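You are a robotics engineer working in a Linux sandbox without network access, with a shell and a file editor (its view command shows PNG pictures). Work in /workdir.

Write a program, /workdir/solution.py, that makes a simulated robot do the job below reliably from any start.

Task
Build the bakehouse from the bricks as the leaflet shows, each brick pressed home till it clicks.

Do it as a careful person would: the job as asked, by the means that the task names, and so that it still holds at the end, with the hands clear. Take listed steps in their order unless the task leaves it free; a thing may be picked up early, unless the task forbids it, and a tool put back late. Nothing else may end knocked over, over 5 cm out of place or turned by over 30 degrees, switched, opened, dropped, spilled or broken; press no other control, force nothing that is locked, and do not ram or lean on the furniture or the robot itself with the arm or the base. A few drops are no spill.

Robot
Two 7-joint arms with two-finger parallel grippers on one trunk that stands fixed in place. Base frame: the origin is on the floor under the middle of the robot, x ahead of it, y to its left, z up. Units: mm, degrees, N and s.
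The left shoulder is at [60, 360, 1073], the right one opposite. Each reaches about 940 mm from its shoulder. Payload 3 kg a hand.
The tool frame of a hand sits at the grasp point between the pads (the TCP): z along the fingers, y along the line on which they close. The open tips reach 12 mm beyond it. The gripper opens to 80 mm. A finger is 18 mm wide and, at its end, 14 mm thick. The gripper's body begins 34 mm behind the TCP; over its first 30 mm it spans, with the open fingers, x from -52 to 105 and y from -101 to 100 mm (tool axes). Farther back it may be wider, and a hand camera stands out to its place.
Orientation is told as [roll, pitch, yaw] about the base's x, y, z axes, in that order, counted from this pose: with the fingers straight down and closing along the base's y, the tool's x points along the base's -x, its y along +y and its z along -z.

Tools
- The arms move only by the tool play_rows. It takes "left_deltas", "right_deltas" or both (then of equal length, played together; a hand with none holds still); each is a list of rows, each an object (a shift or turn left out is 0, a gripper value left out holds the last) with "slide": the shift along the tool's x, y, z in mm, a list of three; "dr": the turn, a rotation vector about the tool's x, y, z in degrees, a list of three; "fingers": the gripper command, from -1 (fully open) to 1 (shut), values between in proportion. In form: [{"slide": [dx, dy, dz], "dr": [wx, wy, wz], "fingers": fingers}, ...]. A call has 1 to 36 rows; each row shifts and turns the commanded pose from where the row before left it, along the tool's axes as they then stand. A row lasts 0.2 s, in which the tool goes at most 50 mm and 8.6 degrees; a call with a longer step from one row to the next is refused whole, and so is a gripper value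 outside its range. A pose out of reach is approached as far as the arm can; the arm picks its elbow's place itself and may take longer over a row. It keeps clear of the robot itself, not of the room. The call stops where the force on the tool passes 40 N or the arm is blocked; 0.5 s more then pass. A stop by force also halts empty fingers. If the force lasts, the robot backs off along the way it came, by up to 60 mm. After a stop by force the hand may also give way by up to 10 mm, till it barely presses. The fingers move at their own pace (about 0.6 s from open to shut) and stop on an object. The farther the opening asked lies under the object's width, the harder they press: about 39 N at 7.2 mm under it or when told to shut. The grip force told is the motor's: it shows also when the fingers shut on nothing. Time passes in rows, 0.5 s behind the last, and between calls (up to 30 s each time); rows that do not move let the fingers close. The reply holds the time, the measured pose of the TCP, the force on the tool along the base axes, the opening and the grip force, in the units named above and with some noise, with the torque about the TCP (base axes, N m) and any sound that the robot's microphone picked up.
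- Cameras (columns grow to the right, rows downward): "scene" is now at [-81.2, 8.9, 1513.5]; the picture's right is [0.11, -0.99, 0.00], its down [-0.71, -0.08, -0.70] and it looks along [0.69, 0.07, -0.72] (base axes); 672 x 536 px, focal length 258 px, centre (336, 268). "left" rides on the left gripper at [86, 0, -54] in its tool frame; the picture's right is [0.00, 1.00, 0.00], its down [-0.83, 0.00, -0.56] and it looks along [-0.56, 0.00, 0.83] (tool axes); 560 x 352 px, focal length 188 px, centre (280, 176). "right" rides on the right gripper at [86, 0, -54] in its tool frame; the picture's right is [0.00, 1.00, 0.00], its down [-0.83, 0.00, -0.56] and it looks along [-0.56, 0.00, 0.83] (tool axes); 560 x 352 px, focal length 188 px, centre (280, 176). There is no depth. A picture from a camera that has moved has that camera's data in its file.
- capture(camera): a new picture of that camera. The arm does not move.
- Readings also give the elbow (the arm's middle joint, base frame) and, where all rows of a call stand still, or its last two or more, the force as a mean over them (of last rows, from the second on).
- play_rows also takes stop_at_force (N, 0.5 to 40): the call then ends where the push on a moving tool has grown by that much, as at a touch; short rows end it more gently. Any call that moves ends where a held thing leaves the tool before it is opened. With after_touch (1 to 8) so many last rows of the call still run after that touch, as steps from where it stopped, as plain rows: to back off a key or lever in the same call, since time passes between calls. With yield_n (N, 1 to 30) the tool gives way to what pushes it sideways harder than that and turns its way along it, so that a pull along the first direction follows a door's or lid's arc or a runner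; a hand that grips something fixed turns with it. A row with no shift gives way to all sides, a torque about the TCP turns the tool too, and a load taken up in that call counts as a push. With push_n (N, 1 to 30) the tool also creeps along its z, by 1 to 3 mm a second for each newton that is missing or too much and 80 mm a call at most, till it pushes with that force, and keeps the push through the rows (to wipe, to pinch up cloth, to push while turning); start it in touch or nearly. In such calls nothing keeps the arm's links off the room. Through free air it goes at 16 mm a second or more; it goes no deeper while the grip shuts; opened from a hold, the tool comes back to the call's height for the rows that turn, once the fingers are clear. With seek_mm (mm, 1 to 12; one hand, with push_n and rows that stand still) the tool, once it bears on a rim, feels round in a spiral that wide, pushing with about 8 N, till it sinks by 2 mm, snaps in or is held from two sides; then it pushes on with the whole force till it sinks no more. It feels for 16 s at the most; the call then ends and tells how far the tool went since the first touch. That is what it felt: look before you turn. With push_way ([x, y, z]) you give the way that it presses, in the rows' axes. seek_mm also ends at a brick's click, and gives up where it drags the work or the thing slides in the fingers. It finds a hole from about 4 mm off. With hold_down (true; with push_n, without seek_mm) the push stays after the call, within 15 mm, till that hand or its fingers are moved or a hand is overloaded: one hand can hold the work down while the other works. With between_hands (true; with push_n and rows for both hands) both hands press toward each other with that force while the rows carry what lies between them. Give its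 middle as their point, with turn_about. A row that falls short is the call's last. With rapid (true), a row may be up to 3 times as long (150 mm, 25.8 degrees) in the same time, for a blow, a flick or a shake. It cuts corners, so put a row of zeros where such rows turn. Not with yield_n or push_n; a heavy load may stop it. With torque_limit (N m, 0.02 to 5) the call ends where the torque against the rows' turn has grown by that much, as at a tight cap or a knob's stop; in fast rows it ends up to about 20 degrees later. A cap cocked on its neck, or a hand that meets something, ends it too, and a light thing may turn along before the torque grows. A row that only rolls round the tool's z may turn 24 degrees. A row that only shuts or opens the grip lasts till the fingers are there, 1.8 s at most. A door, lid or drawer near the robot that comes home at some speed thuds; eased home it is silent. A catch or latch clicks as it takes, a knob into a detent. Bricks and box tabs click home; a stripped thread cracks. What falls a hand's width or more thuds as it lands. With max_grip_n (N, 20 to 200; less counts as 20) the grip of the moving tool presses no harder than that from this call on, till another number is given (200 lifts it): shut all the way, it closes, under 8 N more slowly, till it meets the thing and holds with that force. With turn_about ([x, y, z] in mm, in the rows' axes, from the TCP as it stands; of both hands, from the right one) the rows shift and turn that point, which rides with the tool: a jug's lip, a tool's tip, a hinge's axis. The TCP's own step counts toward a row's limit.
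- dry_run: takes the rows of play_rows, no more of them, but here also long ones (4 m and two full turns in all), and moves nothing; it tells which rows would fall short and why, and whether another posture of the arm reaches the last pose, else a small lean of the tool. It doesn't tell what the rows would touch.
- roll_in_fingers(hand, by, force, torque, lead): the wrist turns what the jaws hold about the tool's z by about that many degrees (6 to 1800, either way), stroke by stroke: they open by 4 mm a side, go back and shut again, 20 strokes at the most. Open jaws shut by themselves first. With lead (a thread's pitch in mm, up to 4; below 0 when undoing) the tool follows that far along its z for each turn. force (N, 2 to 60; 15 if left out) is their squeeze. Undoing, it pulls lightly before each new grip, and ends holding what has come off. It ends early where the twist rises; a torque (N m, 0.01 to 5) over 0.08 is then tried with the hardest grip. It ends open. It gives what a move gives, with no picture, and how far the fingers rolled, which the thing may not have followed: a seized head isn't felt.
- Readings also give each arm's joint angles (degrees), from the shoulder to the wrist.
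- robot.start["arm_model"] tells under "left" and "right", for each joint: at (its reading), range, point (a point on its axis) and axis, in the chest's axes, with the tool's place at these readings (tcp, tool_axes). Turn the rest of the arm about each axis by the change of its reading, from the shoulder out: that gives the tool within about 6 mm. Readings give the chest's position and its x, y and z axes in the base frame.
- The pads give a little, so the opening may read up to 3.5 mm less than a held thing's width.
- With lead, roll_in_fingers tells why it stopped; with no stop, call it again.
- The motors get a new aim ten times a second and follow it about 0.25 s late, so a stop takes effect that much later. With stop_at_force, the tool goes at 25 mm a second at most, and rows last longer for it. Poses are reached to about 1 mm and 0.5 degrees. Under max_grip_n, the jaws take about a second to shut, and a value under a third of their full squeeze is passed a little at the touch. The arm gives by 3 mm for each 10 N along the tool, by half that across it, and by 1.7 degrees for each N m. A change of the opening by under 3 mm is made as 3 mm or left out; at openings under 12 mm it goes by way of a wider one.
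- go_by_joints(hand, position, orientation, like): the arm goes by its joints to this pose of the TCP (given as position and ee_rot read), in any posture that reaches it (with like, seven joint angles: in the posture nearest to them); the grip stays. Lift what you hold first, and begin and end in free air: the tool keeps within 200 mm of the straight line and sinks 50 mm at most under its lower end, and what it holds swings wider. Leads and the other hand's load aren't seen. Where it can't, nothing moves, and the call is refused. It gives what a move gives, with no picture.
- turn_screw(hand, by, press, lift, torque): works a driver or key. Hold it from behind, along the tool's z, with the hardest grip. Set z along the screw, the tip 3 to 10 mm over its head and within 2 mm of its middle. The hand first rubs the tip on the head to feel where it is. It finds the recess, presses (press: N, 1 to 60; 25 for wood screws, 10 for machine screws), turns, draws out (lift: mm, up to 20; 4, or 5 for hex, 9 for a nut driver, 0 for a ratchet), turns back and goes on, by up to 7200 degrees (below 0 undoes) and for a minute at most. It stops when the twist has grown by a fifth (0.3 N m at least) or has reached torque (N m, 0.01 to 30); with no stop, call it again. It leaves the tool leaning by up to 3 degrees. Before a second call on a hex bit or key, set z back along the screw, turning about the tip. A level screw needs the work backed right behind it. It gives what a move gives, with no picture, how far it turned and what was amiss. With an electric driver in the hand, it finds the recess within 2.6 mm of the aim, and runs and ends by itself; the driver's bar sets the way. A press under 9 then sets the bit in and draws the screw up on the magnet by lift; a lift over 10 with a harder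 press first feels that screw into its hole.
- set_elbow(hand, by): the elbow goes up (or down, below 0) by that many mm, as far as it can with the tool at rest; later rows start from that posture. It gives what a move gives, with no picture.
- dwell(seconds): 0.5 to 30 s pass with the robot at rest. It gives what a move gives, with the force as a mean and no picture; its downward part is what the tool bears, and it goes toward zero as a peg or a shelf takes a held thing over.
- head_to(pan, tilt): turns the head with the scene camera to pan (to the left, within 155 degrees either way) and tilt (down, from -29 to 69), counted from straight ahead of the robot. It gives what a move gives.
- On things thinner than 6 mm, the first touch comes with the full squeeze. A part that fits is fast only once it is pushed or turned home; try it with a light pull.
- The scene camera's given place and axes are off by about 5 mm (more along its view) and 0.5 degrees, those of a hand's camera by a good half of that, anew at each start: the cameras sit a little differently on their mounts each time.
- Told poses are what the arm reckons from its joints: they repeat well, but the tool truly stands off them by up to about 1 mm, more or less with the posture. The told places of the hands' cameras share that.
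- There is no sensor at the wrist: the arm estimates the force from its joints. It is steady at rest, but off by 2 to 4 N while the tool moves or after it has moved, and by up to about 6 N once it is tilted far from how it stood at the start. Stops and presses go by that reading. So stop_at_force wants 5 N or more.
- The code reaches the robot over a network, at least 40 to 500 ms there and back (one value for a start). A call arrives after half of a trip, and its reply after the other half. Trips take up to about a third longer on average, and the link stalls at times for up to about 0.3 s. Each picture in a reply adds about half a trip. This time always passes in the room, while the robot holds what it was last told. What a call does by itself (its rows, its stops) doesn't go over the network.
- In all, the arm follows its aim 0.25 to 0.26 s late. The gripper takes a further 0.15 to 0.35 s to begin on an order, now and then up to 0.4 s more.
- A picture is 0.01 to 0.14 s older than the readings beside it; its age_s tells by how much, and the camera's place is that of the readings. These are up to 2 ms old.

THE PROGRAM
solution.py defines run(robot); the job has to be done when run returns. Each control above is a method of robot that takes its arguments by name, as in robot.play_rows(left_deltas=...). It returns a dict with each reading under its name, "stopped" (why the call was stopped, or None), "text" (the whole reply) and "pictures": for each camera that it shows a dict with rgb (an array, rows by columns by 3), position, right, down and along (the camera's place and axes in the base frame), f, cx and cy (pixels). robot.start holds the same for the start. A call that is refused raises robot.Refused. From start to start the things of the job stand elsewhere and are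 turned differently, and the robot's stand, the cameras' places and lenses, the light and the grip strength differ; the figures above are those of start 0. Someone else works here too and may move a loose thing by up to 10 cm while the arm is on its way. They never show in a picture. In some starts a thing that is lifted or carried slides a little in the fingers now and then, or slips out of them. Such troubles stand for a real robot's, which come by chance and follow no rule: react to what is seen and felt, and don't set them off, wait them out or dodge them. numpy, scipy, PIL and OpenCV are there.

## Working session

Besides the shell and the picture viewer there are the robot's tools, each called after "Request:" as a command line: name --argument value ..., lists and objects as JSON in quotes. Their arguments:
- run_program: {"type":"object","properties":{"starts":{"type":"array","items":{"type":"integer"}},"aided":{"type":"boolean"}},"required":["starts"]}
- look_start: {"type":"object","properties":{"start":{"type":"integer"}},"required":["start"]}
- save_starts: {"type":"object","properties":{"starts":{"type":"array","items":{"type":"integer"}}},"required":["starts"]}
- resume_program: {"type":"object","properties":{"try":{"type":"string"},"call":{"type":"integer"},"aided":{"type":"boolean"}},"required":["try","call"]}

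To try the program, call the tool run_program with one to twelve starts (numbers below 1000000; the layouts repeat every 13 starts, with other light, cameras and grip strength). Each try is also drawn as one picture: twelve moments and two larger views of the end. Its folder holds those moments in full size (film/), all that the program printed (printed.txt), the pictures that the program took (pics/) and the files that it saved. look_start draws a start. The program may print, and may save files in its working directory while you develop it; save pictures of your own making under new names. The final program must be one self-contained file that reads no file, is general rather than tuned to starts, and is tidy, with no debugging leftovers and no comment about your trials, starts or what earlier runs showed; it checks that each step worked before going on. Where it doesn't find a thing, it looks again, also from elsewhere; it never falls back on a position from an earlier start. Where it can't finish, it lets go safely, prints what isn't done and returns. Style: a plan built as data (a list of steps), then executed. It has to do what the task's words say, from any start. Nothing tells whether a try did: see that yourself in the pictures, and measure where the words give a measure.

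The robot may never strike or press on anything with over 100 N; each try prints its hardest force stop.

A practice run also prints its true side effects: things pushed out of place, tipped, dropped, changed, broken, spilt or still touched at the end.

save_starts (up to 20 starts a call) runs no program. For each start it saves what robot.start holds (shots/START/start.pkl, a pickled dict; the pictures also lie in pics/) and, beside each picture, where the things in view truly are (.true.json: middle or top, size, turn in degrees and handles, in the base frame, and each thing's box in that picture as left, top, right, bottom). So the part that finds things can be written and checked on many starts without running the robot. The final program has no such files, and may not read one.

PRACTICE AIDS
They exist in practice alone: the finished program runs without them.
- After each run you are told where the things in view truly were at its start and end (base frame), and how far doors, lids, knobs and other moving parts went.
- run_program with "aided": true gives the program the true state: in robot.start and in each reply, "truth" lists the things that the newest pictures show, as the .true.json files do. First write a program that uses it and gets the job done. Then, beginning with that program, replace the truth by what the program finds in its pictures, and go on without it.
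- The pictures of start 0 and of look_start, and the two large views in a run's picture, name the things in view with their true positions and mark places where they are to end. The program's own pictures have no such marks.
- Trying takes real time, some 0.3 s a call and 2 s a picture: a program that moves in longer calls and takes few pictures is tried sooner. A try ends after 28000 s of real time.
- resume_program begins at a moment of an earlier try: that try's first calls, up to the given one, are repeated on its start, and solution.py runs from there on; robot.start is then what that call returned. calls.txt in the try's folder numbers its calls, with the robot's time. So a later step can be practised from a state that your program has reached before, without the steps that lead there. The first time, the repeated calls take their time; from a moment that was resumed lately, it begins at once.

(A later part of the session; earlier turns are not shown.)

```bash
cd /workdir; cat src/f_builder.py
```

```text
# ------------------------------------------------------------------------------------------
# Doing it

Load = namedtuple("Load", "item kind gripped at")  # the part's pose in the tool frame, at the grip and now
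Stray = namedtuple("Stray", "kind others")  # a part that is off the map, and the items that are surely not that part
IN_HAND, ROUND_IN_HAND, AS_GRIPPED = (3, 0.5, 2, 0.2, 4, 0.4), (3, 0.5, 2, 0, 0, 0), (3, 0.5, 0, 0, 0, 0)
SLID = 2.2  # a held part that seems this much lower than it was gripped has slid in the fingers
FIT_BIAS = 0.35  # rounded edges make a held part seem this much farther from the camera than it is
ON_SITE = (10, 10, 2, 0.5, 0.5, 5)
HOVER, READY = 32.0, 6.5  # heights of a part over its seat: clear of its neighbours, and just over the studs
LIGHT_PARTS = (BASE, ORANGE, WHITE, ARCH, GREY, RED)  # glare spoils their looks least
TRIES = 8
ON_TOP = 3.5  # a brick that stays this high over its seat stands on the studs, where pressing harder only tips it off
RUBS = ((0.7, 2.2), (2.0, 3.8))  # first and last radius of each spiral


class Builder:
    """Looks, grips, carries and presses."""

    def __init__(self, robot):
        self.robot = robot
        self.arms = [Arm(robot, side) for side in ("left", "right")]
        self.table = TableMap(0.0)
        self.planner = Planner(self.arms, self.table)
        self.surveys = 0
        self.stray = None

    # Moving about

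    def nearest_arm(self, place):
        return min(self.arms, key=lambda arm: norm(arm.shoulder - place))

    def travel(self, arm, goal, width=None):
        """Goes up, across and down to a goal, or to as low above it as is safe. The other arm makes room."""
        for other in self.arms:
            if other is not arm or arm.twisted:
                self.park(other)
        self.cruise(arm, goal, width)

    def park(self, arm):
        if not arm.twisted and norm(six(inv(arm.home) @ arm.aim)) > 10:
            self.cruise(arm, arm.home)
        if arm.twisted:
            arm.swing_home()

    def cruise(self, arm, goal, width=None):
        obstacles = self.planner.obstacles()
        pieces = np.r_[hand_pieces(arm.width), hand_pieces(arm.width if width is None else width)]
        if arm.load:
            pieces = np.r_[pieces, [carry(arm.load.at, arm.load.kind.box)]]

        def safe_height(tool, z):
            z = max(z, self.table.height + 30 + tool[2, 3] - carry(tool, pieces)[..., 2].min())
            while z < self.table.height + 240 and obstacles.gap(at_height(tool, z), pieces) < 8:
                z += 4
            return z

        top = max(arm.aim[2, 3], goal[2, 3])
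        for tool in arm.route(arm.aim, goal, 12):
            top = safe_height(tool, top)
        arm.move(at_height(arm.aim, top), at_height(goal, top), at_height(goal, safe_height(goal, goal[2, 3])),
                 width=width)

    # Looking

    def house_cover(self, view, margin):
        base = self.planner.base
        things = [(BASE, base.pose)] + self.planner.house(base.pose, self.planner.built) if base else []
        return view.parts_cover(things, margin)

    def load_cover(self, view, arm):
        return view.cover([carry(view.tool @ arm.load.at, arm.load.kind.box)] if arm.load else [], 4)

    def base_has_moved(self, view, hidden):
        inner = view.cover([carry(self.planner.base.pose, corners((-68, 68), (-36, 36), (PLATE,)))]) & ~hidden
        return (inner & (view.family == TABLE)).sum() > 0.08 * inner.sum() + 40

    def note(self, view, arm):
        """Enters a picture in the map; returns the items in it with their sightings."""
        covered = self.load_cover(view, arm)
        if self.planner.base and self.base_has_moved(view, view.blind | covered):
            self.find_base(arm)
        seen = self.table.note(view, covered | self.house_cover(view, 5))
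        self.planner.identify()
        return seen

    def look_down(self, arm, place, height=175):
        self.travel(arm, arm.overhead(place, self.table.height + height), None if arm.load else SHUT)
        return arm.look()

    def survey(self, arm):
        """Looks over the arm's half of the table, from other places each time."""
        x, spread = ((730, 0), (680, 50), (790, -50))[self.surveys // 2 % 3]
        self.surveys += 1
        views = []
        for y in (450, 270, 90):
            views.append(self.look_down(arm, (x, arm.sign * (y + spread))))
            self.note(views[-1], arm)
        return views

    def get_bearings(self):
        """Finds the table and what is on it, and where each camera really sits."""
        views = [(View(self.robot.start["pictures"][arm.side], arm.mount, OPEN), arm) for arm in self.arms]
        for arm in self.arms:
            arm.swing_home()
        self.planner.base, self.table.items = None, []
        self.table.height = self.find_table(views)
        for view, arm in views:
            self.note(view, arm)
        heights = []
        for arm in self.arms:
            views += [(view, arm) for view in self.survey(arm)]
            heights.append(self.calibrate(arm))
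        self.table.height, self.table.items = np.mean(heights), []
        for view, arm in views:
            view.use_mount(arm.mount)
            self.note(view, arm)
        self.planner.base = self.find(BASE)
        self.table.items.remove(self.planner.base)
        self.set_base(self.planner.base.pose)
        self.find_base(self.nearest_arm(self.planner.base.pose[:3, 3]))

    def find_table(self, views):
        heights = [height for view, _ in views if (height := gauge_table(view))]
        for (x, y), arm in product(((700, 160), (720, 330), (660, 250)), self.arms):
            if not heights:
                arm.move(arm.overhead((x, arm.sign * y), arm.aim[2, 3]), width=SHUT)
                views.append((arm.look(), arm))
                arm.move(arm.home)
                heights = [height for view, _ in views[-1:] if (height := gauge_table(view))]
        if not heights:
            raise Trouble("the base plate is nowhere to be seen")
        return np.mean(heights)

    def calibrate(self, arm):
        """Looks at one part from all round to find how the camera sits on the hand; returns the table's height."""
        def stations(item):
            obstacles = self.planner.obstacles()
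            return [tool for tool in arm.stations(item.pose[:3, 3])
                    if arm.reaches(tool, spare=5) and obstacles.gap(tool, hand_pieces(SHUT)) > 15]

        def merit(item):
            return len(stations(item)) + {BASE: 1, ORANGE: 0.6, WHITE: 0.5, RED: -1}.get(item.kind, 0)

        tried = []
        for _ in range(5):
            item = max((item for item in self.table.items if item.kind in LIGHT_PARTS and item not in tried),
                       key=merit, default=None)
            if item is None:
                break
            tried.append(item)
            sights, guess = [], item.pose
            for tool in stations(item):
                self.travel(arm, tool, SHUT)
                view = arm.look()
                fit = measure(view, [(item.kind, np.eye(4))], guess, view.blind, (10, 10, 10, 0.5, 0.5, 10), 25, 15)
                if fit and fit.misfit < 0.7:
                    sights.append((view, fit))
                    guess = level(fit.pose, guess[2, 3])
            if len(sights) >= 5:
                _, at, discord = solve_mount(sights, guess, 30)
                if discord < 1.5 and abs((height := self.touch(arm, item.kind, at)) - at[2, 3]) < 5:
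                    arm.mount = solve_mount(sights, at_height(at, height), 0.1)[0]
                    return height
            self.survey(arm)
        raise Trouble(f"the {arm.side} camera couldn't be calibrated")

    def touch(self, arm, kind, at):
        """The table's height, from a light touch on a part's studs."""
        top = kind.height + STUD_HEIGHT + TIP
        hand = arm.drawn_in(hand_pose(at[:3, 3] + (0, 0, top), heading(arm.aim)))
        self.travel(arm, shifted(hand, (0, 0, 20)), SHUT)
        arm.feel(shifted(hand, (0, 0, -9)))
        height = arm.tool[2, 3] - top
        arm.rise(40)
        return height

    def find(self, kind):
        """An item of a kind; where there is none, or it is in doubt, the table is searched again."""
        for least in (0.6, 0.45, 0.3, 0.1):
            self.planner.identify()
            for item in self.planner.items_of(kind):
                if item.belief(kind) > least:
                    return item
            for arm in self.arms:
                self.survey(arm)
        self.lose_track(kind, *self.planner.items_of(kind))
        raise Trouble(f"no {kind.name} is to be found")

    def lose_track(self, kind, *suspects):
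        self.stray = Stray(kind, [item for item in self.planner.loose if item.wanted and item not in suspects])

    def house_group(self):
        return [(BASE, np.eye(4))] + [(step.kind, step.at) for step in self.planner.built]

    def set_base(self, at):
        base = self.planner.base
        base.pose = level(at, self.table.height)
        self.table.mark(base.footprint)

    def find_base(self, arm):
        """Finds the base plate anew, with the house on it, wherever it may have been moved."""
        for height in (200, 240, 170):
            view = self.look_down(arm, self.planner.base.pose[:2, 3], height)
            hidden = view.blind | self.load_cover(view, arm)
            for patch in sorted(patches_of((view.family == GREENISH) & ~hidden), key=np.sum)[-1:]:
                middle = view.on_plane(pixels_of(patch), self.table.height + PLATE).mean(0)
                last = self.planner.base.pose
                guess = flat(*middle[:2], self.table.height, yaw_of(last))
                guess = match_outline(view, BASE, patch, hidden | (view.family > GREENISH), guess, 50, 90)
                stances = sorted(BASE.stances(guess), key=lambda at: abs(wrap(yaw_of(at) - yaw_of(last))))
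                fits = [measure(view, self.house_group(), at, hidden, ON_SITE)
                        for at in (stances if self.planner.built else stances[:1])]
                if any(fits):
                    return self.set_base(min(filter(None, fits), key=lambda fit: fit.misfit).pose)
        raise Trouble("the base plate can't be made out")

    def inspect(self, arm, item, hand, width):
        """Takes a close look at what the hand is about to touch. What doesn't stand out from its
        neighbours there is looked at from above; an item that shows in neither picture is forgotten."""
        self.travel(arm, backed_off(hand), width)
        view = arm.look()
        close = self.note(view, arm).get(item)
        if item is self.planner.base:
            house = self.measure_house(view, arm)
            self.find_base(arm) if house is None else self.set_base(house)
        elif close or item in self.note(self.look_down(arm, item.pose[:2, 3]), arm):
            guess, hidden = level(item.pose, self.table.height), view.blind | self.house_cover(view, 3)
            expected = view.parts_cover([(item.kind, guess)], 5) & (view.family != TABLE) & ~hidden
            fit = examine(view, item.kind, close.patch if close else expected, guess, hidden)
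            if close or norm((fit.pose - guess)[:2, 3]) < 5:
                item.pose = level(fit.pose, self.table.height)
        else:
            self.table.forget(item)

    def measure_load(self, arm, view, behind=()):
        """Measures the held part in the fingers. Its height and tilt are those of the grip, unless it has slid."""
        _, kind, gripped, at = arm.load
        pads = [(PAD, view.tool @ pose((0, side * (kind.half[1] + 4.7), 0))) for side in (-1, 1)]

        def fitted(guess, leeway):
            fit = fit_looks(view, [(kind, np.eye(4))], view.tool @ guess, leeway, (2.2, 1.5, 1.0, 0.8, 0.7),
                            np.zeros_like(view.hand), [*behind, *pads], view.tool @ gripped)
            return six(inv(view.tool @ gripped) @ fit.pose), fit.misfit

        change, misfit = fitted(at, ROUND_IN_HAND if kind is ROUND else IN_HAND)
        if change[2] > -SLID:
            change = fitted(gripped, AS_GRIPPED)[0] if kind is ROUND else change * (1, 1, 0, 0, 0, 1)
        at = shifted(gripped @ pose(change[:3], change[3:]), (0 if kind is ROUND else FIT_BIAS, 0, 0))
        arm.load = arm.load._replace(at=at)
        if misfit > 0.95:
            raise Trouble(f"the {kind.name} doesn't sit right in the fingers")

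    def measure_house(self, view, arm):
        """The house's pose, fitted both from its outline and from where it last stood; None if it isn't there."""
        hidden = view.blind | self.load_cover(view, arm)
        fits = [measure(view, self.house_group(), self.planner.base.pose, hidden, ON_SITE, radius) for radius in (15, 0)]
        return min(filter(None, fits), key=lambda fit: fit.misfit).pose if any(fits) else None

    def measure_seat(self, arm, goal):
        """Measures the house and the held part in one picture; returns the hand's pose with the part home."""
        view = arm.look()
        self.check_grip(arm)
        house = self.measure_house(view, arm)
        if house is None:
            raise Trouble("the house isn't where it was")
        self.set_base(house)
        self.measure_load(arm, view, [(kind, house @ at) for kind, at in self.house_group()])
        seat = shifted(house @ goal, (arm.tool - view.tool)[:3, 3])
        return level(seat, self.table.height + goal[2, 3]) @ inv(arm.load.at)

    # Handling

    def check_grip(self, arm):
        if not arm.spans(arm.load.kind):
            raise Trouble(f"the {arm.load.kind.name} isn't held by its sides")

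    def pick_up(self, arm, item, start, hand):
        kind = item.kind
        self.travel(arm, shifted(hand, (0, 0, 25)), opening(kind))
        if arm.feel(hand) and arm.tool[2, 3] > hand[2, 3] + 2.5:
            raise Trouble(f"the fingers met something beside the {kind.name}")
        arm.set_fingers(SHUT)
        if not arm.spans(kind):
            raise Trouble(f"the fingers didn't shut on the {kind.name}")
        off = six(inv(start) @ hand @ inv(arm.tool) @ start) * (1, 0, 1, 0, 1, 0)
        gripped = inv(hand) @ start @ pose(off[:3], off[3:])
        arm.load = Load(item, kind, gripped, gripped)
        self.table.forget(item)
        arm.move(shifted(hand, (0, 0, 3)), shifted(hand, (0, 0, 35)))
        self.check_grip(arm)
        self.measure_load(arm, arm.look())

    def put_down(self, arm, goal):
        item, hand = arm.load.item, goal @ inv(arm.load.at)
        self.travel(arm, shifted(hand, (0, 0, 30)))
        self.note(arm.look(), arm)
        pieces = np.r_[hand_pieces(arm.width + 10), [carry(arm.load.at, item.kind.box)]]
        if self.planner.obstacles().gap(hand, pieces) < 1:
            raise Trouble(f"the spot for the {item.kind.name} isn't free")
        arm.feel(shifted(hand, (0, 0, -1.5)))
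        item.pose = goal
        self.table.items.append(item)
        self.let_go(arm)

    def let_go(self, arm):
        """Eases the grip before it opens, as a part springs from a hard one."""
        arm.load = None
        arm.set_fingers(SHUT, squeeze=20)
        arm.set_fingers(arm.width + 2 * FINGER_ROOM + 0.5, squeeze=20)
        arm.rise(45)

    def drag(self, move):
        arm = move.arm
        self.travel(arm, shifted(move.hand, (0, 0, 20)), move.width)
        arm.feel(shifted(move.hand, (0, 0, -2)))
        arm.wipe([arm.aim] * 3)
        if not -7 < arm.tool[2, 3] - move.hand[2, 3] < 4:
            raise Trouble(f"the fingers didn't come to rest on the {move.item.kind.name}")
        start = arm.tool
        arm.wipe(arm.way(arm.aim, shifted(arm.aim, move.shift), max(5, norm(move.shift) / 35)))
        move.item.pose = shifted(move.item.pose, (arm.tool - start)[:3, 3] * (1, 1, 0))
        arm.rise(45)
        if move.item is self.planner.base:
            self.set_base(move.item.pose)
            self.find_base(arm)

    # Building

    def line_up(self, arm, goal):
        """Brings the held part over its studs by sight, keeping off its neighbours.
        Returns the hand's pose with the part home, and the side on which there is room."""
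        beside = [step.at[:3, 3] for step in self.planner.built if step.at[2, 3] + step.kind.height > goal[2, 3] + 1]
        away = (goal[:3, 3] - np.mean(beside, 0)) * (1, 1, 0) if beside else np.zeros(3)
        away = self.planner.base.pose[:3, :3] @ away / (norm(away) + 1e-9)
        self.travel(arm, shifted(self.planner.base.pose @ goal @ inv(arm.load.at), 1.5 * away + (0, 0, HOVER)))
        home = self.measure_seat(arm, goal)
        for _ in range(3):
            arm.move(at_height(shifted(home, 1.5 * away), arm.aim[2, 3]))
            if arm.feel(shifted(home, 1.5 * away + (0, 0, READY + 1))):
                raise Trouble(f"the {arm.load.kind.name} met something on its way down")
            last, home = home, self.measure_seat(arm, goal)
            if norm(six(inv(last) @ home)) < 3:
                break
        return home, away

    @property
    def clicks(self):
        """How many parts are fast: each clicks once as it goes home, and pops if it comes loose."""
        return sum(arm.heard["click"] - arm.heard["pop"] for arm in self.arms)

    def is_on_studs(self, arm, goal, gap):
        """Whether a held part that hasn't clicked has gone onto its studs all the same, and not down beside them."""
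        if abs(gap) > LED_IN:
            return False
        view = arm.look()
        house = self.measure_house(view, arm)
        return house is None or norm((house @ goal - view.tool @ arm.load.at)[:2, 3]) < 4

    def set_on(self, arm, goal):
        """Presses the held part onto its studs and lets go once they take it; returns how far over its seat it is."""
        clicks = self.clicks
        for _ in range(3):
            home, away = self.line_up(arm, goal)
            swing = (4 * away if away.any() else carry(flat(0, 0, 0, heading(home)), (3, 3, 0))) + (0, 0, 6)
            arm.settle(shifted(home, 0.1 * away + (0, 0, READY)), swing)
            self.check_grip(arm)
            gap = arm.push_home(home[2, 3], RUBS, ON_TOP if arm.load.kind.height == BRICK else np.inf)
            if self.clicks > clicks or self.is_on_studs(arm, goal, gap):
                self.let_go(arm)
                return gap
            arm.rise(READY + 2 - gap)
        raise Trouble(f"the {arm.load.kind.name} doesn't go onto its studs")

    def press(self, arm, local):
        """Presses on the house with shut fingers; returns how much too high they stayed."""
        self.inspect(arm, self.planner.base, self.planner.base.pose @ local, SHUT)
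        hand = self.planner.base.pose @ local
        self.travel(arm, shifted(hand, (0, 0, 20)), SHUT)
        gap = arm.tool[2, 3] - hand[2, 3] if arm.feel(shifted(hand, (0, 0, 5.5))) else arm.push_home(hand[2, 3])
        arm.rise(40)
        return gap

    def make_fast(self, step, gap, clicks):
        """Presses on a part that has been let go, unless it has clicked and is home. Counts it as built in
        once it is home; returns how far over its seat it is."""
        for _ in range(2):
            if (self.clicks <= clicks or abs(gap) > HOME) and (pressing := self.planner.pressing(step)):
                gap = self.press(*pressing)
        if abs(gap) < HOME:
            self.planner.built.append(step)
        return gap

    def build_in(self, move):
        """Carries a part to its place and makes sure that it is home; one that only rests there is gripped anew."""
        arm, item, hand, start, goal, step = move
        grip, clicks = inv(start) @ hand, self.clicks
        for _ in range(3):
            self.pick_up(arm, item, start, start @ grip)
            gap = self.make_fast(step, self.set_on(arm, goal), clicks)
            if abs(gap) < HOME:
                return
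            if not 0 < gap < 2 * STUD_HEIGHT:
                break
            start = shifted(self.planner.base.pose @ goal, (0, 0, gap))
        raise Trouble(f"the {step.kind.name} didn't stay on its studs")

    def firm_up(self):
        """While a click is missing, presses on the parts that lie open, the newest first."""
        for step in 2 * self.planner.built[::-1]:
            if self.clicks < len(self.planner.built) and (pressing := self.planner.pressing(step)):
                self.press(*pressing)

    def perform(self, move):
        """Makes a move. If it fails half way, its part counts as a stray."""
        if move.item.wanted and move.item is not self.planner.base:
            self.lose_track(move.item.kind, move.item)
        if isinstance(move, Drag):
            self.drag(move)
        elif move.step:
            self.build_in(move)
        else:
            self.pick_up(move.arm, move.item, move.start, move.hand)
            self.put_down(move.arm, move.goal)
        self.stray = None

    def advance(self, step):
        """Makes one move toward a step, once a close look has borne the move out."""
        looks = []
        for _ in range(6):
            move = self.planner.next_move(self.find(step.kind))
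            if move is None:
                self.table.items = [item for item in self.planner.loose if item.wanted and item.kind is not step.kind]
                for arm in self.arms:
                    self.survey(arm)
                raise Trouble(f"there is no way to get at the {step.kind.name}")
            if any(move.arm is look.arm and move.item is look.item and norm(six(inv(look.hand) @ move.hand)) < 25
                   for look in looks[-1:]):
                self.planner.tried.append(move.hand)
                return self.perform(move)
            width = move.width if isinstance(move, Drag) else opening(move.item.kind)
            self.inspect(move.arm, move.item, move.hand, width)
            looks.append(move)
        self.planner.tried += [look.hand for look in looks]
        raise Trouble(f"the looks at the {step.kind.name} don't agree")

    def build(self, step):
        if self.stray:
            self.retrieve()
        for _ in range(30):
            if any(done is step for done in self.planner.built):
                self.planner.tried.clear()
                return self.firm_up()
            self.advance(step)
        raise Trouble(f"the {step.kind.name} gets no nearer to its place")

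    # Getting out of trouble

    def search(self, views):
        """Takes whatever may be the stray off the map, and sets up a search for it in some views."""
        kind, others = self.stray
        self.table.items = [item for item in self.planner.loose
                            if item in others or item.wanted and item.kind is not kind and item.belief(item.kind) > 0.5]
        parts = [(item.kind, item.pose) for item in self.planner.loose]
        return Search(views, kind, parts + self.planner.house(self.planner.base.pose, self.planner.built))

    def look_round(self, arm, place):
        """Close looks at a place from all round."""
        views = []
        for tool in arm.stations(place - (0, 0, 12)):
            self.travel(arm, arm.drawn_in(tool), SHUT)
            views.append(arm.look())
        return views

    def stand_up(self, item, at):
        """Takes a fallen part to a free spot and turns it toward upright; returns where it then is."""
        rescue = self.planner.rescue(item.kind, at)
        if not rescue:
            raise Trouble(f"the {item.kind.name} lies where no grip gets at it")
        _, arm, hand, width, held = rescue
        self.planner.tried.append(hand)
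        self.travel(arm, shifted(hand, (0, 0, 40)), width)
        arm.feel(hand)
        arm.set_fingers(SHUT)
        held = shifted(held, (inv(arm.tool) @ hand)[:3, 3])
        arm.load = Load(item, item.kind, held, held)
        arm.rise(40)
        goal = self.planner.shelf_for(arm, item)
        self.put_down(arm, goal)
        return carry(goal, item.kind.middle)

    def is_seated(self, kind, at):
        """Whether a stray sits in its own place on the house, and is or can be pressed home there."""
        step = self.planner.remaining[0]
        seats = [self.planner.base.pose @ seat for seat in kind.stances(step.at) if kind is step.kind]
        return (any(norm(six(inv(seat) @ at)) < 12 for seat in seats)
                and abs(self.make_fast(step, np.inf, len(self.planner.built))) < HOME)

    def set_right(self, place):
        """Sees to it that what lies at a place stands upright on the table, and maps it as what it looks like.
        Tells whether it was surely the stray, which a part that had stood upright all along needn't be."""
        kind, others = self.stray
        for turns in range(5):
            arm = min(self.arms, key=lambda arm: abs(norm((place - arm.shoulder)[:2]) - 620))
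            views = self.look_round(arm, place)
            at = self.search(views).locate(place)
            if at is None or self.is_seated(kind, at):
                return at is not None
            item = Item(Sighting(kind, level(at, self.table.height), 0.7, 100, None, False))
            if at[2, 2] > 0.99 and at[2, 3] < self.table.height + 4:
                self.table.items.append(item)
                others.append(item)
                for view in views:
                    self.note(view, arm)
                return turns > 0
            print(f"Standing the fallen {kind.name} up.")
            place = self.stand_up(item, at)
        raise Trouble(f"the {kind.name} doesn't stay upright")

    def retrieve(self):
        """Searches the table and the house for the stray, however it lies."""
        self.find_base(self.nearest_arm(self.planner.base.pose[:3, 3]))
        views = [view for arm in self.arms for view in self.survey(arm)]
        for place in self.search(views).trace(self.planner.haunts()):
            if self.set_right(place):
                break
        self.stray = None

    def free_hand(self, arm):
        """Lifts a hand clear, looks at what is under it, and puts away what it still holds.
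        A part that hangs askew in the fingers is kept low and put down at once."""
        if not arm.load and arm.width > 5:
            arm.set_fingers(SHUT if arm.reply[arm.side + "_finger_force"] > 15 else arm.width, squeeze=20)
            arm.set_fingers(min(arm.width + 8, OPEN))
        if not arm.load or arm.spans(arm.load.kind):
            arm.rise(40)
            if arm.twisted:
                self.park(arm)
            elif self.planner.base:
                self.note(self.look_down(arm, arm.aim[:2, 3]), arm)
        if arm.load:
            self.put_down(arm, self.planner.shelf_for(arm, arm.load.item))

    def recover(self):
        for arm, _ in product(self.arms, range(3)):
            try:
                if arm.load or arm.aim[2, 3] < self.table.height + 165:
                    self.free_hand(arm)
            except Trouble as trouble:
                print(f"While recovering: {trouble}.")

    def withdraw(self, arm):
        """Leaves a hand empty and clear. What it still holds is lowered until it rests on something."""
        if arm.load:
            arm.feel(at_height(arm.aim, self.table.height + TIP))
            self.let_go(arm)
        self.park(arm)

    def persist(self, action, *arguments):
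        """Does something, starting over after each trouble; tells whether it got done."""
        for _ in range(TRIES):
            try:
                action(*arguments)
                return True
            except Trouble as trouble:
                print(f"Trying again, since {trouble}.")
                self.recover()
        return False


def run(robot):
    builder = Builder(robot)
    if builder.persist(builder.get_bearings):
        for step in PLAN:
            if not builder.persist(builder.build, step):
                break
    for arm in builder.arms:
        builder.persist(builder.withdraw, arm)
    for step in builder.planner.remaining:
        print(f"Not done: step {step.number}, the {step.kind.name}.")
    if builder.clicks < len(builder.planner.built):
        print(f"Not sure: {len(builder.planner.built) - builder.clicks} of the parts weren't heard to click.")
```

```bash
cd /workdir; cat src/c_arm.py src/d_map.py
```

```text
# ------------------------------------------------------------------------------------------
# The arms

DOWN = pose(turn=(0, 180, 0))
OPEN, SHUT, TIP = 80.0, 0.0, 12.5
ROW_SHIFT, ROW_TURN, ROWS_PER_CALL = 40.0, 8.0, 36
PUSHES = (15, 27, 31)
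HOME, ENGAGED, LED_IN = 1.5, 2.2, 3.4  # a part less high than this over its seat is home, fast, or over its studs


class Trouble(Exception):
    """A move or a check failed; the step may be tried again."""


def hand_pose(xyz, yaw, tilt=0.0):
    """At yaw 0 the camera is on the robot's side of the fingers; a tilt raises the camera."""
    return flat(*xyz, yaw) @ pose(turn=(0, tilt, 0)) @ DOWN


def heading(tool):
    return np.degrees(np.arctan2(-tool[1, 0] - tool[0, 1], tool[1, 1] - tool[0, 0]))


def yaw_and_lean(tool):
    """Splits a hand's orientation into a turn about the vertical and a lean in the turned axes."""
    return heading(tool), six(flat(0, 0, 0, -heading(tool)) @ tool @ DOWN)[3:]


class Arm:
    """One arm with its gripper and its camera. aim is the pose that it was last told, load what it holds."""

    WRIST_REACH, ROLL_MIDDLE, ROLL_RANGE = 714.0, -45.0, 152.0

    def __init__(self, robot, side):
        self.robot, self.side = robot, side
        self.sign = 1 if side == "left" else -1
        self.shoulder = np.add(robot.start["chest position"], (60, 360 * self.sign, 0))
        self.home = hand_pose(self.shoulder + (580, 120 * self.sign, -100), -33 * self.sign)
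        self.mount, self.load, self.balked = np.eye(4), None, False
        self.reply, self.heard = robot.start, Counter()
        self.aim = self.tool

    def call(self, control, **arguments):
        """Uses a control of the robot, keeps its readings and counts the sounds."""
        try:
            self.reply = {**self.reply, **getattr(self.robot, control)(**arguments)}
        except self.robot.Refused as refusal:
            self.aim = self.tool
            raise Trouble(f"the {self.side} arm refused a move ({refusal})") from None
        for line in self.reply["text"].splitlines():
            if "heard" in line:
                self.heard.update({sound: line.count(sound) for sound in ("click", "pop")})

    @property
    def tool(self):
        turn = Rotation.from_euler("xyz", self.reply[self.side + "_ee_rot"], degrees=True)
        return pose(self.reply[self.side + "_position"], turn.as_rotvec(degrees=True)) @ DOWN

    @property
    def width(self):
        return self.reply[self.side + "_width"]

    def spans(self, kind):
        """Whether the fingers stand as far apart as when they grip a part by its sides."""
        return abs(self.width - (2 * kind.half[1] - 0.8)) < 2

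    @property
    def give(self):
        """How far the hand gives way for each newton from below: in the tool, and about shoulder and elbow."""
        tool, up = self.tool, np.array([0, 0, 1.0])
        give = 0.15 * (up + tool[2, 2] * tool[:3, 2])
        for pivot, stiffness in ((self.shoulder, 2.6e6), (self.reply[self.side + "_elbow"], 2.1e6)):
            lever = tool[:3, 3] - pivot
            give += np.cross(np.cross(lever, up), lever) / stiffness
        return give

    @property
    def twisted(self):
        """Whether the arm has drifted out of its natural posture, in which no joint nears its end."""
        joints = self.reply[self.side + "_joint angles"]
        return (self.balked or joints[1] < 3 or abs(joints[4]) > 110
                or abs(joints[0] + self.sign * self.azimuth(self.aim[:3, 3])) > 70)

    def azimuth(self, points):
        return np.degrees(np.arctan2(points[..., 1] - self.shoulder[1], points[..., 0] - self.shoulder[0]))

    def roll(self, tool, shifts=0):
        """How far the last joint stands from the middle of its range."""
        return wrap(self.sign * (heading(tool) - self.azimuth(tool[:3, 3] + shifts)) - self.ROLL_MIDDLE)

    def spare_reach(self, tool, shifts=0):
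        flange = tool[:3, 3] + shifts - 207 * tool[:3, 2] - self.shoulder
        along = flange @ tool[:3, 2]
        return self.WRIST_REACH - np.hypot(np.sqrt((flange ** 2).sum(-1) - along ** 2) - 88, along)

    def reaches(self, tool, shifts=0, spare=0):
        """Whether the arm can take a pose, or that pose under each of several shifts."""
        return (self.spare_reach(tool, shifts) >= spare) & (abs(self.roll(tool, shifts)) <= self.ROLL_RANGE - spare / 2)

    def drawn_in(self, tool):
        """The pose, shifted toward the shoulder if it lies beyond reach."""
        inward = np.r_[(self.shoulder - tool[:3, 3])[:2], 0]
        while self.spare_reach(tool) < 0:
            tool = shifted(tool, 2 * inward / norm(inward))
        return tool

    def way(self, start, goal, step=ROW_SHIFT):
        """Poses from start to goal, one a row, turning the way that the last joint allows."""
        (yaw, lean), (_, last_lean) = yaw_and_lean(start), yaw_and_lean(goal)
        swing = self.azimuth(goal[:3, 3]) - self.azimuth(start[:3, 3])
        turn = self.sign * (self.roll(goal) - self.roll(start)) + swing
        shift = goal[:3, 3] - start[:3, 3]
        count = int(max(norm(shift) / step, np.hypot(turn, norm(last_lean - lean)) / ROW_TURN)) + 1
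        return [flat(*(start[:3, 3] + s * shift), yaw + s * turn) @ pose(turn=lean + s * (last_lean - lean)) @ DOWN
                for s in np.arange(1, count + 1) / count]

    def route(self, start, goal, step=ROW_SHIFT):
        """The way from start to goal, bent toward the shoulder where it would lead beyond reach."""
        poses = [start]
        for tool in self.way(start, goal, step):
            poses += self.way(poses[-1], self.drawn_in(tool), step + 5)
        return poses[1:]

    def play(self, poses, width=None, pressing=False, **options):
        """Runs through poses, one a row; tells whether the hand ended where it was aimed."""
        rows = []
        for goal in poses[:ROWS_PER_CALL]:
            step = six(inv(self.aim) @ goal).round(3)
            rows.append({"slide": step[:3].tolist(), "dr": step[3:].tolist()})
            self.aim = goal
        if width is not None:
            rows[0]["fingers"] = float(np.clip(1 - width / 40, -1, 1))
        self.call("play_rows", **{self.side + "_deltas": rows}, **options)
        off = six(inv(self.aim) @ self.tool)
        done = not self.reply["stopped"] and (pressing or norm(off[:3]) < 2.5 and norm(off[3:]) < 1.5)
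        if not done:
            self.aim = self.tool
        if self.load and self.width < 5:
            lost, self.load = self.load.kind, None
            raise Trouble(f"the {lost.name} has left the fingers")
        return done

    def move(self, *goals, width=None):
        """Goes through free air by way of the goals; falling a little short is made up for once."""
        poses = self.route(self.aim, goals[0])
        for goal in goals[1:]:
            poses += poses[-1:] + self.route(poses[-1], goal)
        for first in range(0, len(poses), ROWS_PER_CALL):
            batch = poses[first:first + ROWS_PER_CALL]
            if self.play(batch, width):
                continue
            if not self.reply["stopped"] and norm(six(inv(batch[-1]) @ self.aim)) < 40:
                self.play(self.way(self.aim, batch[-1]))
            if self.reply["stopped"] or norm(six(inv(batch[-1]) @ self.tool)) > 6:
                self.balked = not self.reply["stopped"]
                raise Trouble(f"the {self.side} hand didn't get where it was sent")

    def swing_home(self):
        """Goes straight up and in, high over the table, and from there home by its joints into the natural posture."""
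        high = shifted(self.home, (0, 0, 60))
        up = at_height(self.aim, max(self.aim[2, 3], high[2, 3]))
        inward = shifted(up, (min(0, high[0, 3] + 80 - up[0, 3]), 0, 0))
        self.play(self.route(self.aim, up) + self.route(self.drawn_in(up), inward))
        if self.tool[2, 3] < self.home[2, 3]:
            raise Trouble(f"the {self.side} hand didn't get clear of the table")
        self.call("go_by_joints", hand=self.side, position=high[:3, 3].tolist(),
                  orientation=[0, 0, heading(high)], like=[-12, 15, 0, 110, 0, 55, -45])
        self.aim, self.balked = self.tool, False
        self.move(self.home)

    def feel(self, goal):
        """Goes down to a goal, the last bit slowly; tells whether the hand touched something on the way."""
        self.aim = self.tool
        near = shifted(goal, (0, 0, np.clip(self.aim[2, 3] - goal[2, 3], 0, 6)))
        poses = self.way(self.aim, near, 5) + self.way(near, goal, 2)
        for first in range(0, len(poses), ROWS_PER_CALL):
            if not self.play(poses[first:first + ROWS_PER_CALL], stop_at_force=7):
                break
        if not self.reply["stopped"] and norm(six(inv(goal) @ self.tool)) > 6:
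            raise Trouble(f"the {self.side} hand didn't get all the way down")
        return bool(self.reply["stopped"])

    def settle(self, goal, swing):
        """Gets to a nearby goal precisely. The joints stick on small steps, so every try swings out first."""
        aim = goal @ inv(self.tool) @ self.aim
        for _ in range(5):
            out = shifted(aim, swing) @ flat(0, 0, 0, 2)
            if not self.play([out, out, aim, aim]) and self.reply["stopped"]:
                raise Trouble(f"the {self.side} hand met something")
            miss = six(inv(self.tool) @ goal)
            if norm(miss[:3]) < 0.3 and norm(miss[3:]) < 0.35:
                return
            aim = aim @ pose(0.8 * miss[:3], 0.8 * miss[3:])

    def bear(self, rest, force):
        """Presses straight down with a force, or eases off at 0. rest is the aim at which the hand just touches.
        Tells whether the arm still follows its aim, and hasn't given way by itself."""
        touch, goal = (shifted(rest, -push * self.give) for push in (0, force))
        poses = self.way(self.aim, touch, 2.5) if self.aim[2, 3] > touch[2, 3] else []
        poses += self.way(poses[-1] if poses else self.aim, goal, 2.5)
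        if not self.play(poses + [goal] * 2, pressing=True):
            return False
        expected = (self.tool[2, 3] - goal[2, 3]) / self.give[2]
        if expected > 10 and self.reply[self.side + "_wrist_force"][2] < 0.4 * expected:
            self.aim = self.tool
            return False
        return True

    def wipe(self, poses):
        """Runs through poses while pressing lightly downward."""
        self.play(poses, push_n=7, push_way=(-self.aim[2, :3]).tolist())
        self.aim = self.tool

    def rub(self, rest, inner, outer):
        """Circles outward while bearing down lightly, so that the studs find their way in."""
        middle = shifted(rest, -4.5 * self.give)
        spiral = [shifted(middle, radius * np.array([np.cos(angle), np.sin(angle), 0]))
                  for radius, angle in zip(np.linspace(inner, outer, 33), np.linspace(0, 6 * np.pi, 33))]
        self.bear(rest, 4.5)
        return self.play(spiral + [middle] * 2, pressing=True)

    def push_home(self, height, rubs=(), stuck=np.inf):
        """Presses until it clicks with the hand at a height, or as hard as is safe, and eases off again.
        While the hand stays high, it rubs round and presses anew; if it stays as high as stuck, only lightly.
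        Returns how far over that height it stayed."""
        clicks, seat = self.heard["click"], shifted(self.aim, (0, 0, height - self.tool[2, 3]))

        def gap():
            return self.tool[2, 3] - height

        def rest():
            return shifted(seat, (0, 0, gap()))

        def press(touch):
            for force in PUSHES:
                if not self.bear(touch, force):
                    return False
                if not (ENGAGED if self.heard["click"] > clicks else -LED_IN) < gap() < stuck:
                    break
                touch = rest()
            return True

        bearing = press(shifted(seat, (0, 0, 1)))
        for radii in rubs:
            if bearing and gap() > ENGAGED:
                bearing = self.rub(rest(), *radii) and press(rest())
        if bearing:
            self.bear(rest(), 0)
        return gap()

    def rise(self, height):
        self.move(shifted(self.aim, (0, 0, height)))

    def set_fingers(self, width, squeeze=200):
        self.play([self.aim], width, max_grip_n=squeeze)

    def look(self):
        self.call("capture", camera=self.side)
        return View(self.reply["pictures"][self.side], self.mount, self.width)

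    def overhead(self, place, height):
        """The pose from which the camera looks straight down on a place, or as nearly as the arm reaches."""
        yaw, distance = self.azimuth(np.asarray(place)), max(norm(place - self.shoulder[:2]) - 40, 610)
        return self.drawn_in(hand_pose(carry(flat(*self.shoulder[:2], height, yaw), (distance, 0, 0)), yaw + 180, 35))

    def stations(self, place):
        """Poses from which the camera sees what stands on a place from all round."""
        turns = ((-135, 30), (-140, 0), (-90, 30), (-45, 0), (0, 30), (45, 0), (140, 0))
        poses = [hand_pose(place + (0, 0, 12), self.azimuth(place) + self.sign * (roll + self.ROLL_MIDDLE), tilt)
                 @ pose((10, 0, -65 - tilt)) for roll, tilt in turns]
        return [tool for tool in poses if self.spare_reach(tool) < 290]
# ------------------------------------------------------------------------------------------
# What is on the table

HAND_BODY = [corners((-22, 22), (-102, 102), (-100, -33)), corners((-53, -20), (-17, 17), (-80, -41)),
             corners((20, 106), (-15, 15), (-100, -46)), corners((-55, 55), (-55, 55), (-220, -100))]
WRIST = corners((-175, 175), (-140, 140), (-420, -195))  # comes down low when the hand leans far over
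HAND_AXES = np.array([(1, 0, 0), (0, 1, 0), (0, 0, 1), (0, 0.8, 0.6), (0, -0.8, 0.6)])


def hand_pieces(width):
    return np.array(finger_pieces(width) + HAND_BODY)


def footprint(kind, at):
    return hull(carry(at, kind.box))


def distance_between(one, other):
    """The distance between two convex polygons, at least; below 0 where they overlap."""
    edges = np.concatenate([polygon - np.roll(polygon, 1, 0) for polygon in (one, other)])
    normals = edges[:, ::-1] * (1, -1) / (norm(edges, axis=1, keepdims=True) + 1e-9)
    a, b = one @ normals.T, other @ normals.T
    return np.maximum(a.min(0) - b.max(0), b.min(0) - a.max(0)).max()


class Obstacles:
    """Things as convex columns, which a hand that comes from above has to stay clear of."""

    def __init__(self, things):
        things = list(things) or [(UNKNOWN, flat(0, 0, -1e4))]
        self.points = np.array([carry(at, kind.column) for kind, at in things])
        self.axes = np.array([np.r_[at[:3, :3].T, [at[:3, :3] @ kind.slant]] for kind, at in things])
        self.own = np.einsum("npi,nai->nap", self.points, self.axes)

    def gaps(self, tool, pieces):
        """Each obstacle's least distance from pieces that ride with the tool."""
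        def apart(a, b):
            return np.maximum(a.min(-1) - b.max(-1), b.min(-1) - a.max(-1)).max(-1)

        pieces = carry(tool, np.r_[pieces, [WRIST]] if tool[2, 2] > -0.94 else pieces)
        hand_axes = HAND_AXES @ tool[:3, :3].T
        by_hand = apart((hand_axes @ pieces.transpose(0, 2, 1))[:, None], hand_axes @ self.points.transpose(0, 2, 1))
        by_own = apart(self.axes @ pieces.transpose(0, 2, 1)[:, None], self.own)
        return np.maximum(by_hand, by_own).min(0)

    def gap(self, tool, pieces):
        return self.gaps(tool, pieces).min()


class Slab:
    """A strip of what stands leaning back beyond the free table top: the leaflet."""

    column = np.array([(x, y, z) for y in (-20, 20)
                       for x, z in ((0, -200), (400, -200), (400, 300), (120, 300), (0, 0))], float)
    slant = np.array([-300, 0, 120]) / np.hypot(300, 120)


class Item:
    """Something loose on the table, with what the pictures so far took it for.
    It is wanted if it has been matched with a part that is still to be built in."""

    def __init__(self, sighting):
        self.votes, self.poses, self.wanted = Counter(), {}, False
        self.add(sighting)

    def add(self, sighting):
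        trust = (sighting.score - 0.6) * (0.15 if sighting.cut else 1)
        merit = trust * (300 / sighting.distance) ** 2
        self.votes = Counter({kind: 0.9 * votes for kind, votes in self.votes.items()})
        self.votes[sighting.kind] += min(trust, merit)
        if merit > 0.6 * self.poses.get(sighting.kind.shape, (0,))[0]:
            self.poses[sighting.kind.shape] = (merit, sighting.pose)
        self.kind = max(self.votes, key=self.votes.get)

    def belief(self, kind):
        """How likely it is of a kind; a part of the same shape may have been taken for it."""
        alike = min(0.1, sum(votes for other, votes in self.votes.items() if other.shape == kind.shape))
        return (self.votes[kind] + alike) / (sum(self.votes.values()) + 0.3)

    @property
    def pose(self):
        return self.poses[self.kind.shape][1]

    @pose.setter
    def pose(self, at):
        """Takes a close measurement, which outweighs far sightings."""
        self.poses = dict.fromkeys([*self.poses, self.kind.shape], (2.0, at))

    @property
    def footprint(self):
        return footprint(self.kind, self.pose)


class TableMap:
    """The table's height, where its top has been seen, and the loose things on it."""

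    CORNER, CELL, SHAPE = np.array([300.0, -900.0]), 5.0, (200, 360)

    def __init__(self, height):
        self.height = height
        self.top = np.zeros(self.SHAPE[::-1], np.uint8)
        self.items = []

    def cells(self, points):
        return np.int32(np.round((points - self.CORNER) / self.CELL))

    def note(self, view, covered):
        """Brings the map up to date with a picture; returns each item with its sighting in it."""
        hidden = view.blind | covered
        bare = (view.family == TABLE) & ~hidden
        laid = view.from_above(opened(bare, 3), self.height, self.CORNER, self.SHAPE, self.CELL)
        reach = cv2.circle(np.zeros_like(self.top), self.cells(view.eye[:2]).tolist(),
                           int(2.5 * (view.eye[2] - self.height) / self.CELL), 1, -1)
        self.top |= (laid > 0.9) & (reach > 0)
        for item in list(self.items):
            core = view.cover([carry(item.pose, corners((-5, 5), (-5, 5), (2, min(item.kind.height, 9))))])
            if (core & bare).sum() > max(5, 0.7 * core.sum()):
                self.items.remove(item)
        seen = {}
        for sighting in sight_parts(view, self.height, hidden):
            outline = footprint(sighting.kind, sighting.pose)
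            middle = sighting.pose[:2, 3]
            same = [item for item in self.items if item not in seen and distance_between(item.footprint, outline) < -6]
            if same:
                item = min(same, key=lambda item: norm(item.pose[:2, 3] - middle))
                item.add(sighting)
            else:
                item = Item(sighting)
                self.items.append(item)
            seen[item] = sighting
        for item in seen:
            self.drop_doubles(item)
        return {item: sighting for item, sighting in seen.items() if item in self.items}

    def forget(self, item):
        self.items = [other for other in self.items if other is not item]

    def drop_doubles(self, item):
        """Of two items in one place, the one with less support goes."""
        for other in list(self.items):
            if other is not item and item in self.items and distance_between(item.footprint, other.footprint) < -12:
                self.items.remove(min(item, other, key=lambda one: max(one.votes.values())))

    def mark(self, outline):
        """Counts an outline as table top. What was seen deep inside it was a part of the house."""
        cv2.fillConvexPoly(self.top, self.cells(outline), 1)
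        self.items = [item for item in self.items if distance_between(item.footprint, outline) > -8]

    def known_top(self):
        """The table top, with the gaps that things on it leave closed."""
        top = self.top.copy()
        for item in self.items:
            cv2.fillConvexPoly(top, self.cells(item.footprint), 1)
        return cv2.morphologyEx(top, cv2.MORPH_CLOSE, disc(7))

    def backdrop(self):
        """Slabs along the far end of the known top."""
        top, slabs = self.known_top(), []
        for row in range(0, self.SHAPE[1], 8):
            filled = np.r_[top[row:row + 8].all(0), False]
            if filled.sum() > 20:
                first = np.argmax(filled)
                x, y = self.CORNER + self.CELL * np.array([first + np.argmin(filled[first:]), row + 3.5])
                slabs.append((Slab, flat(x, y, self.height)))
        return slabs
```

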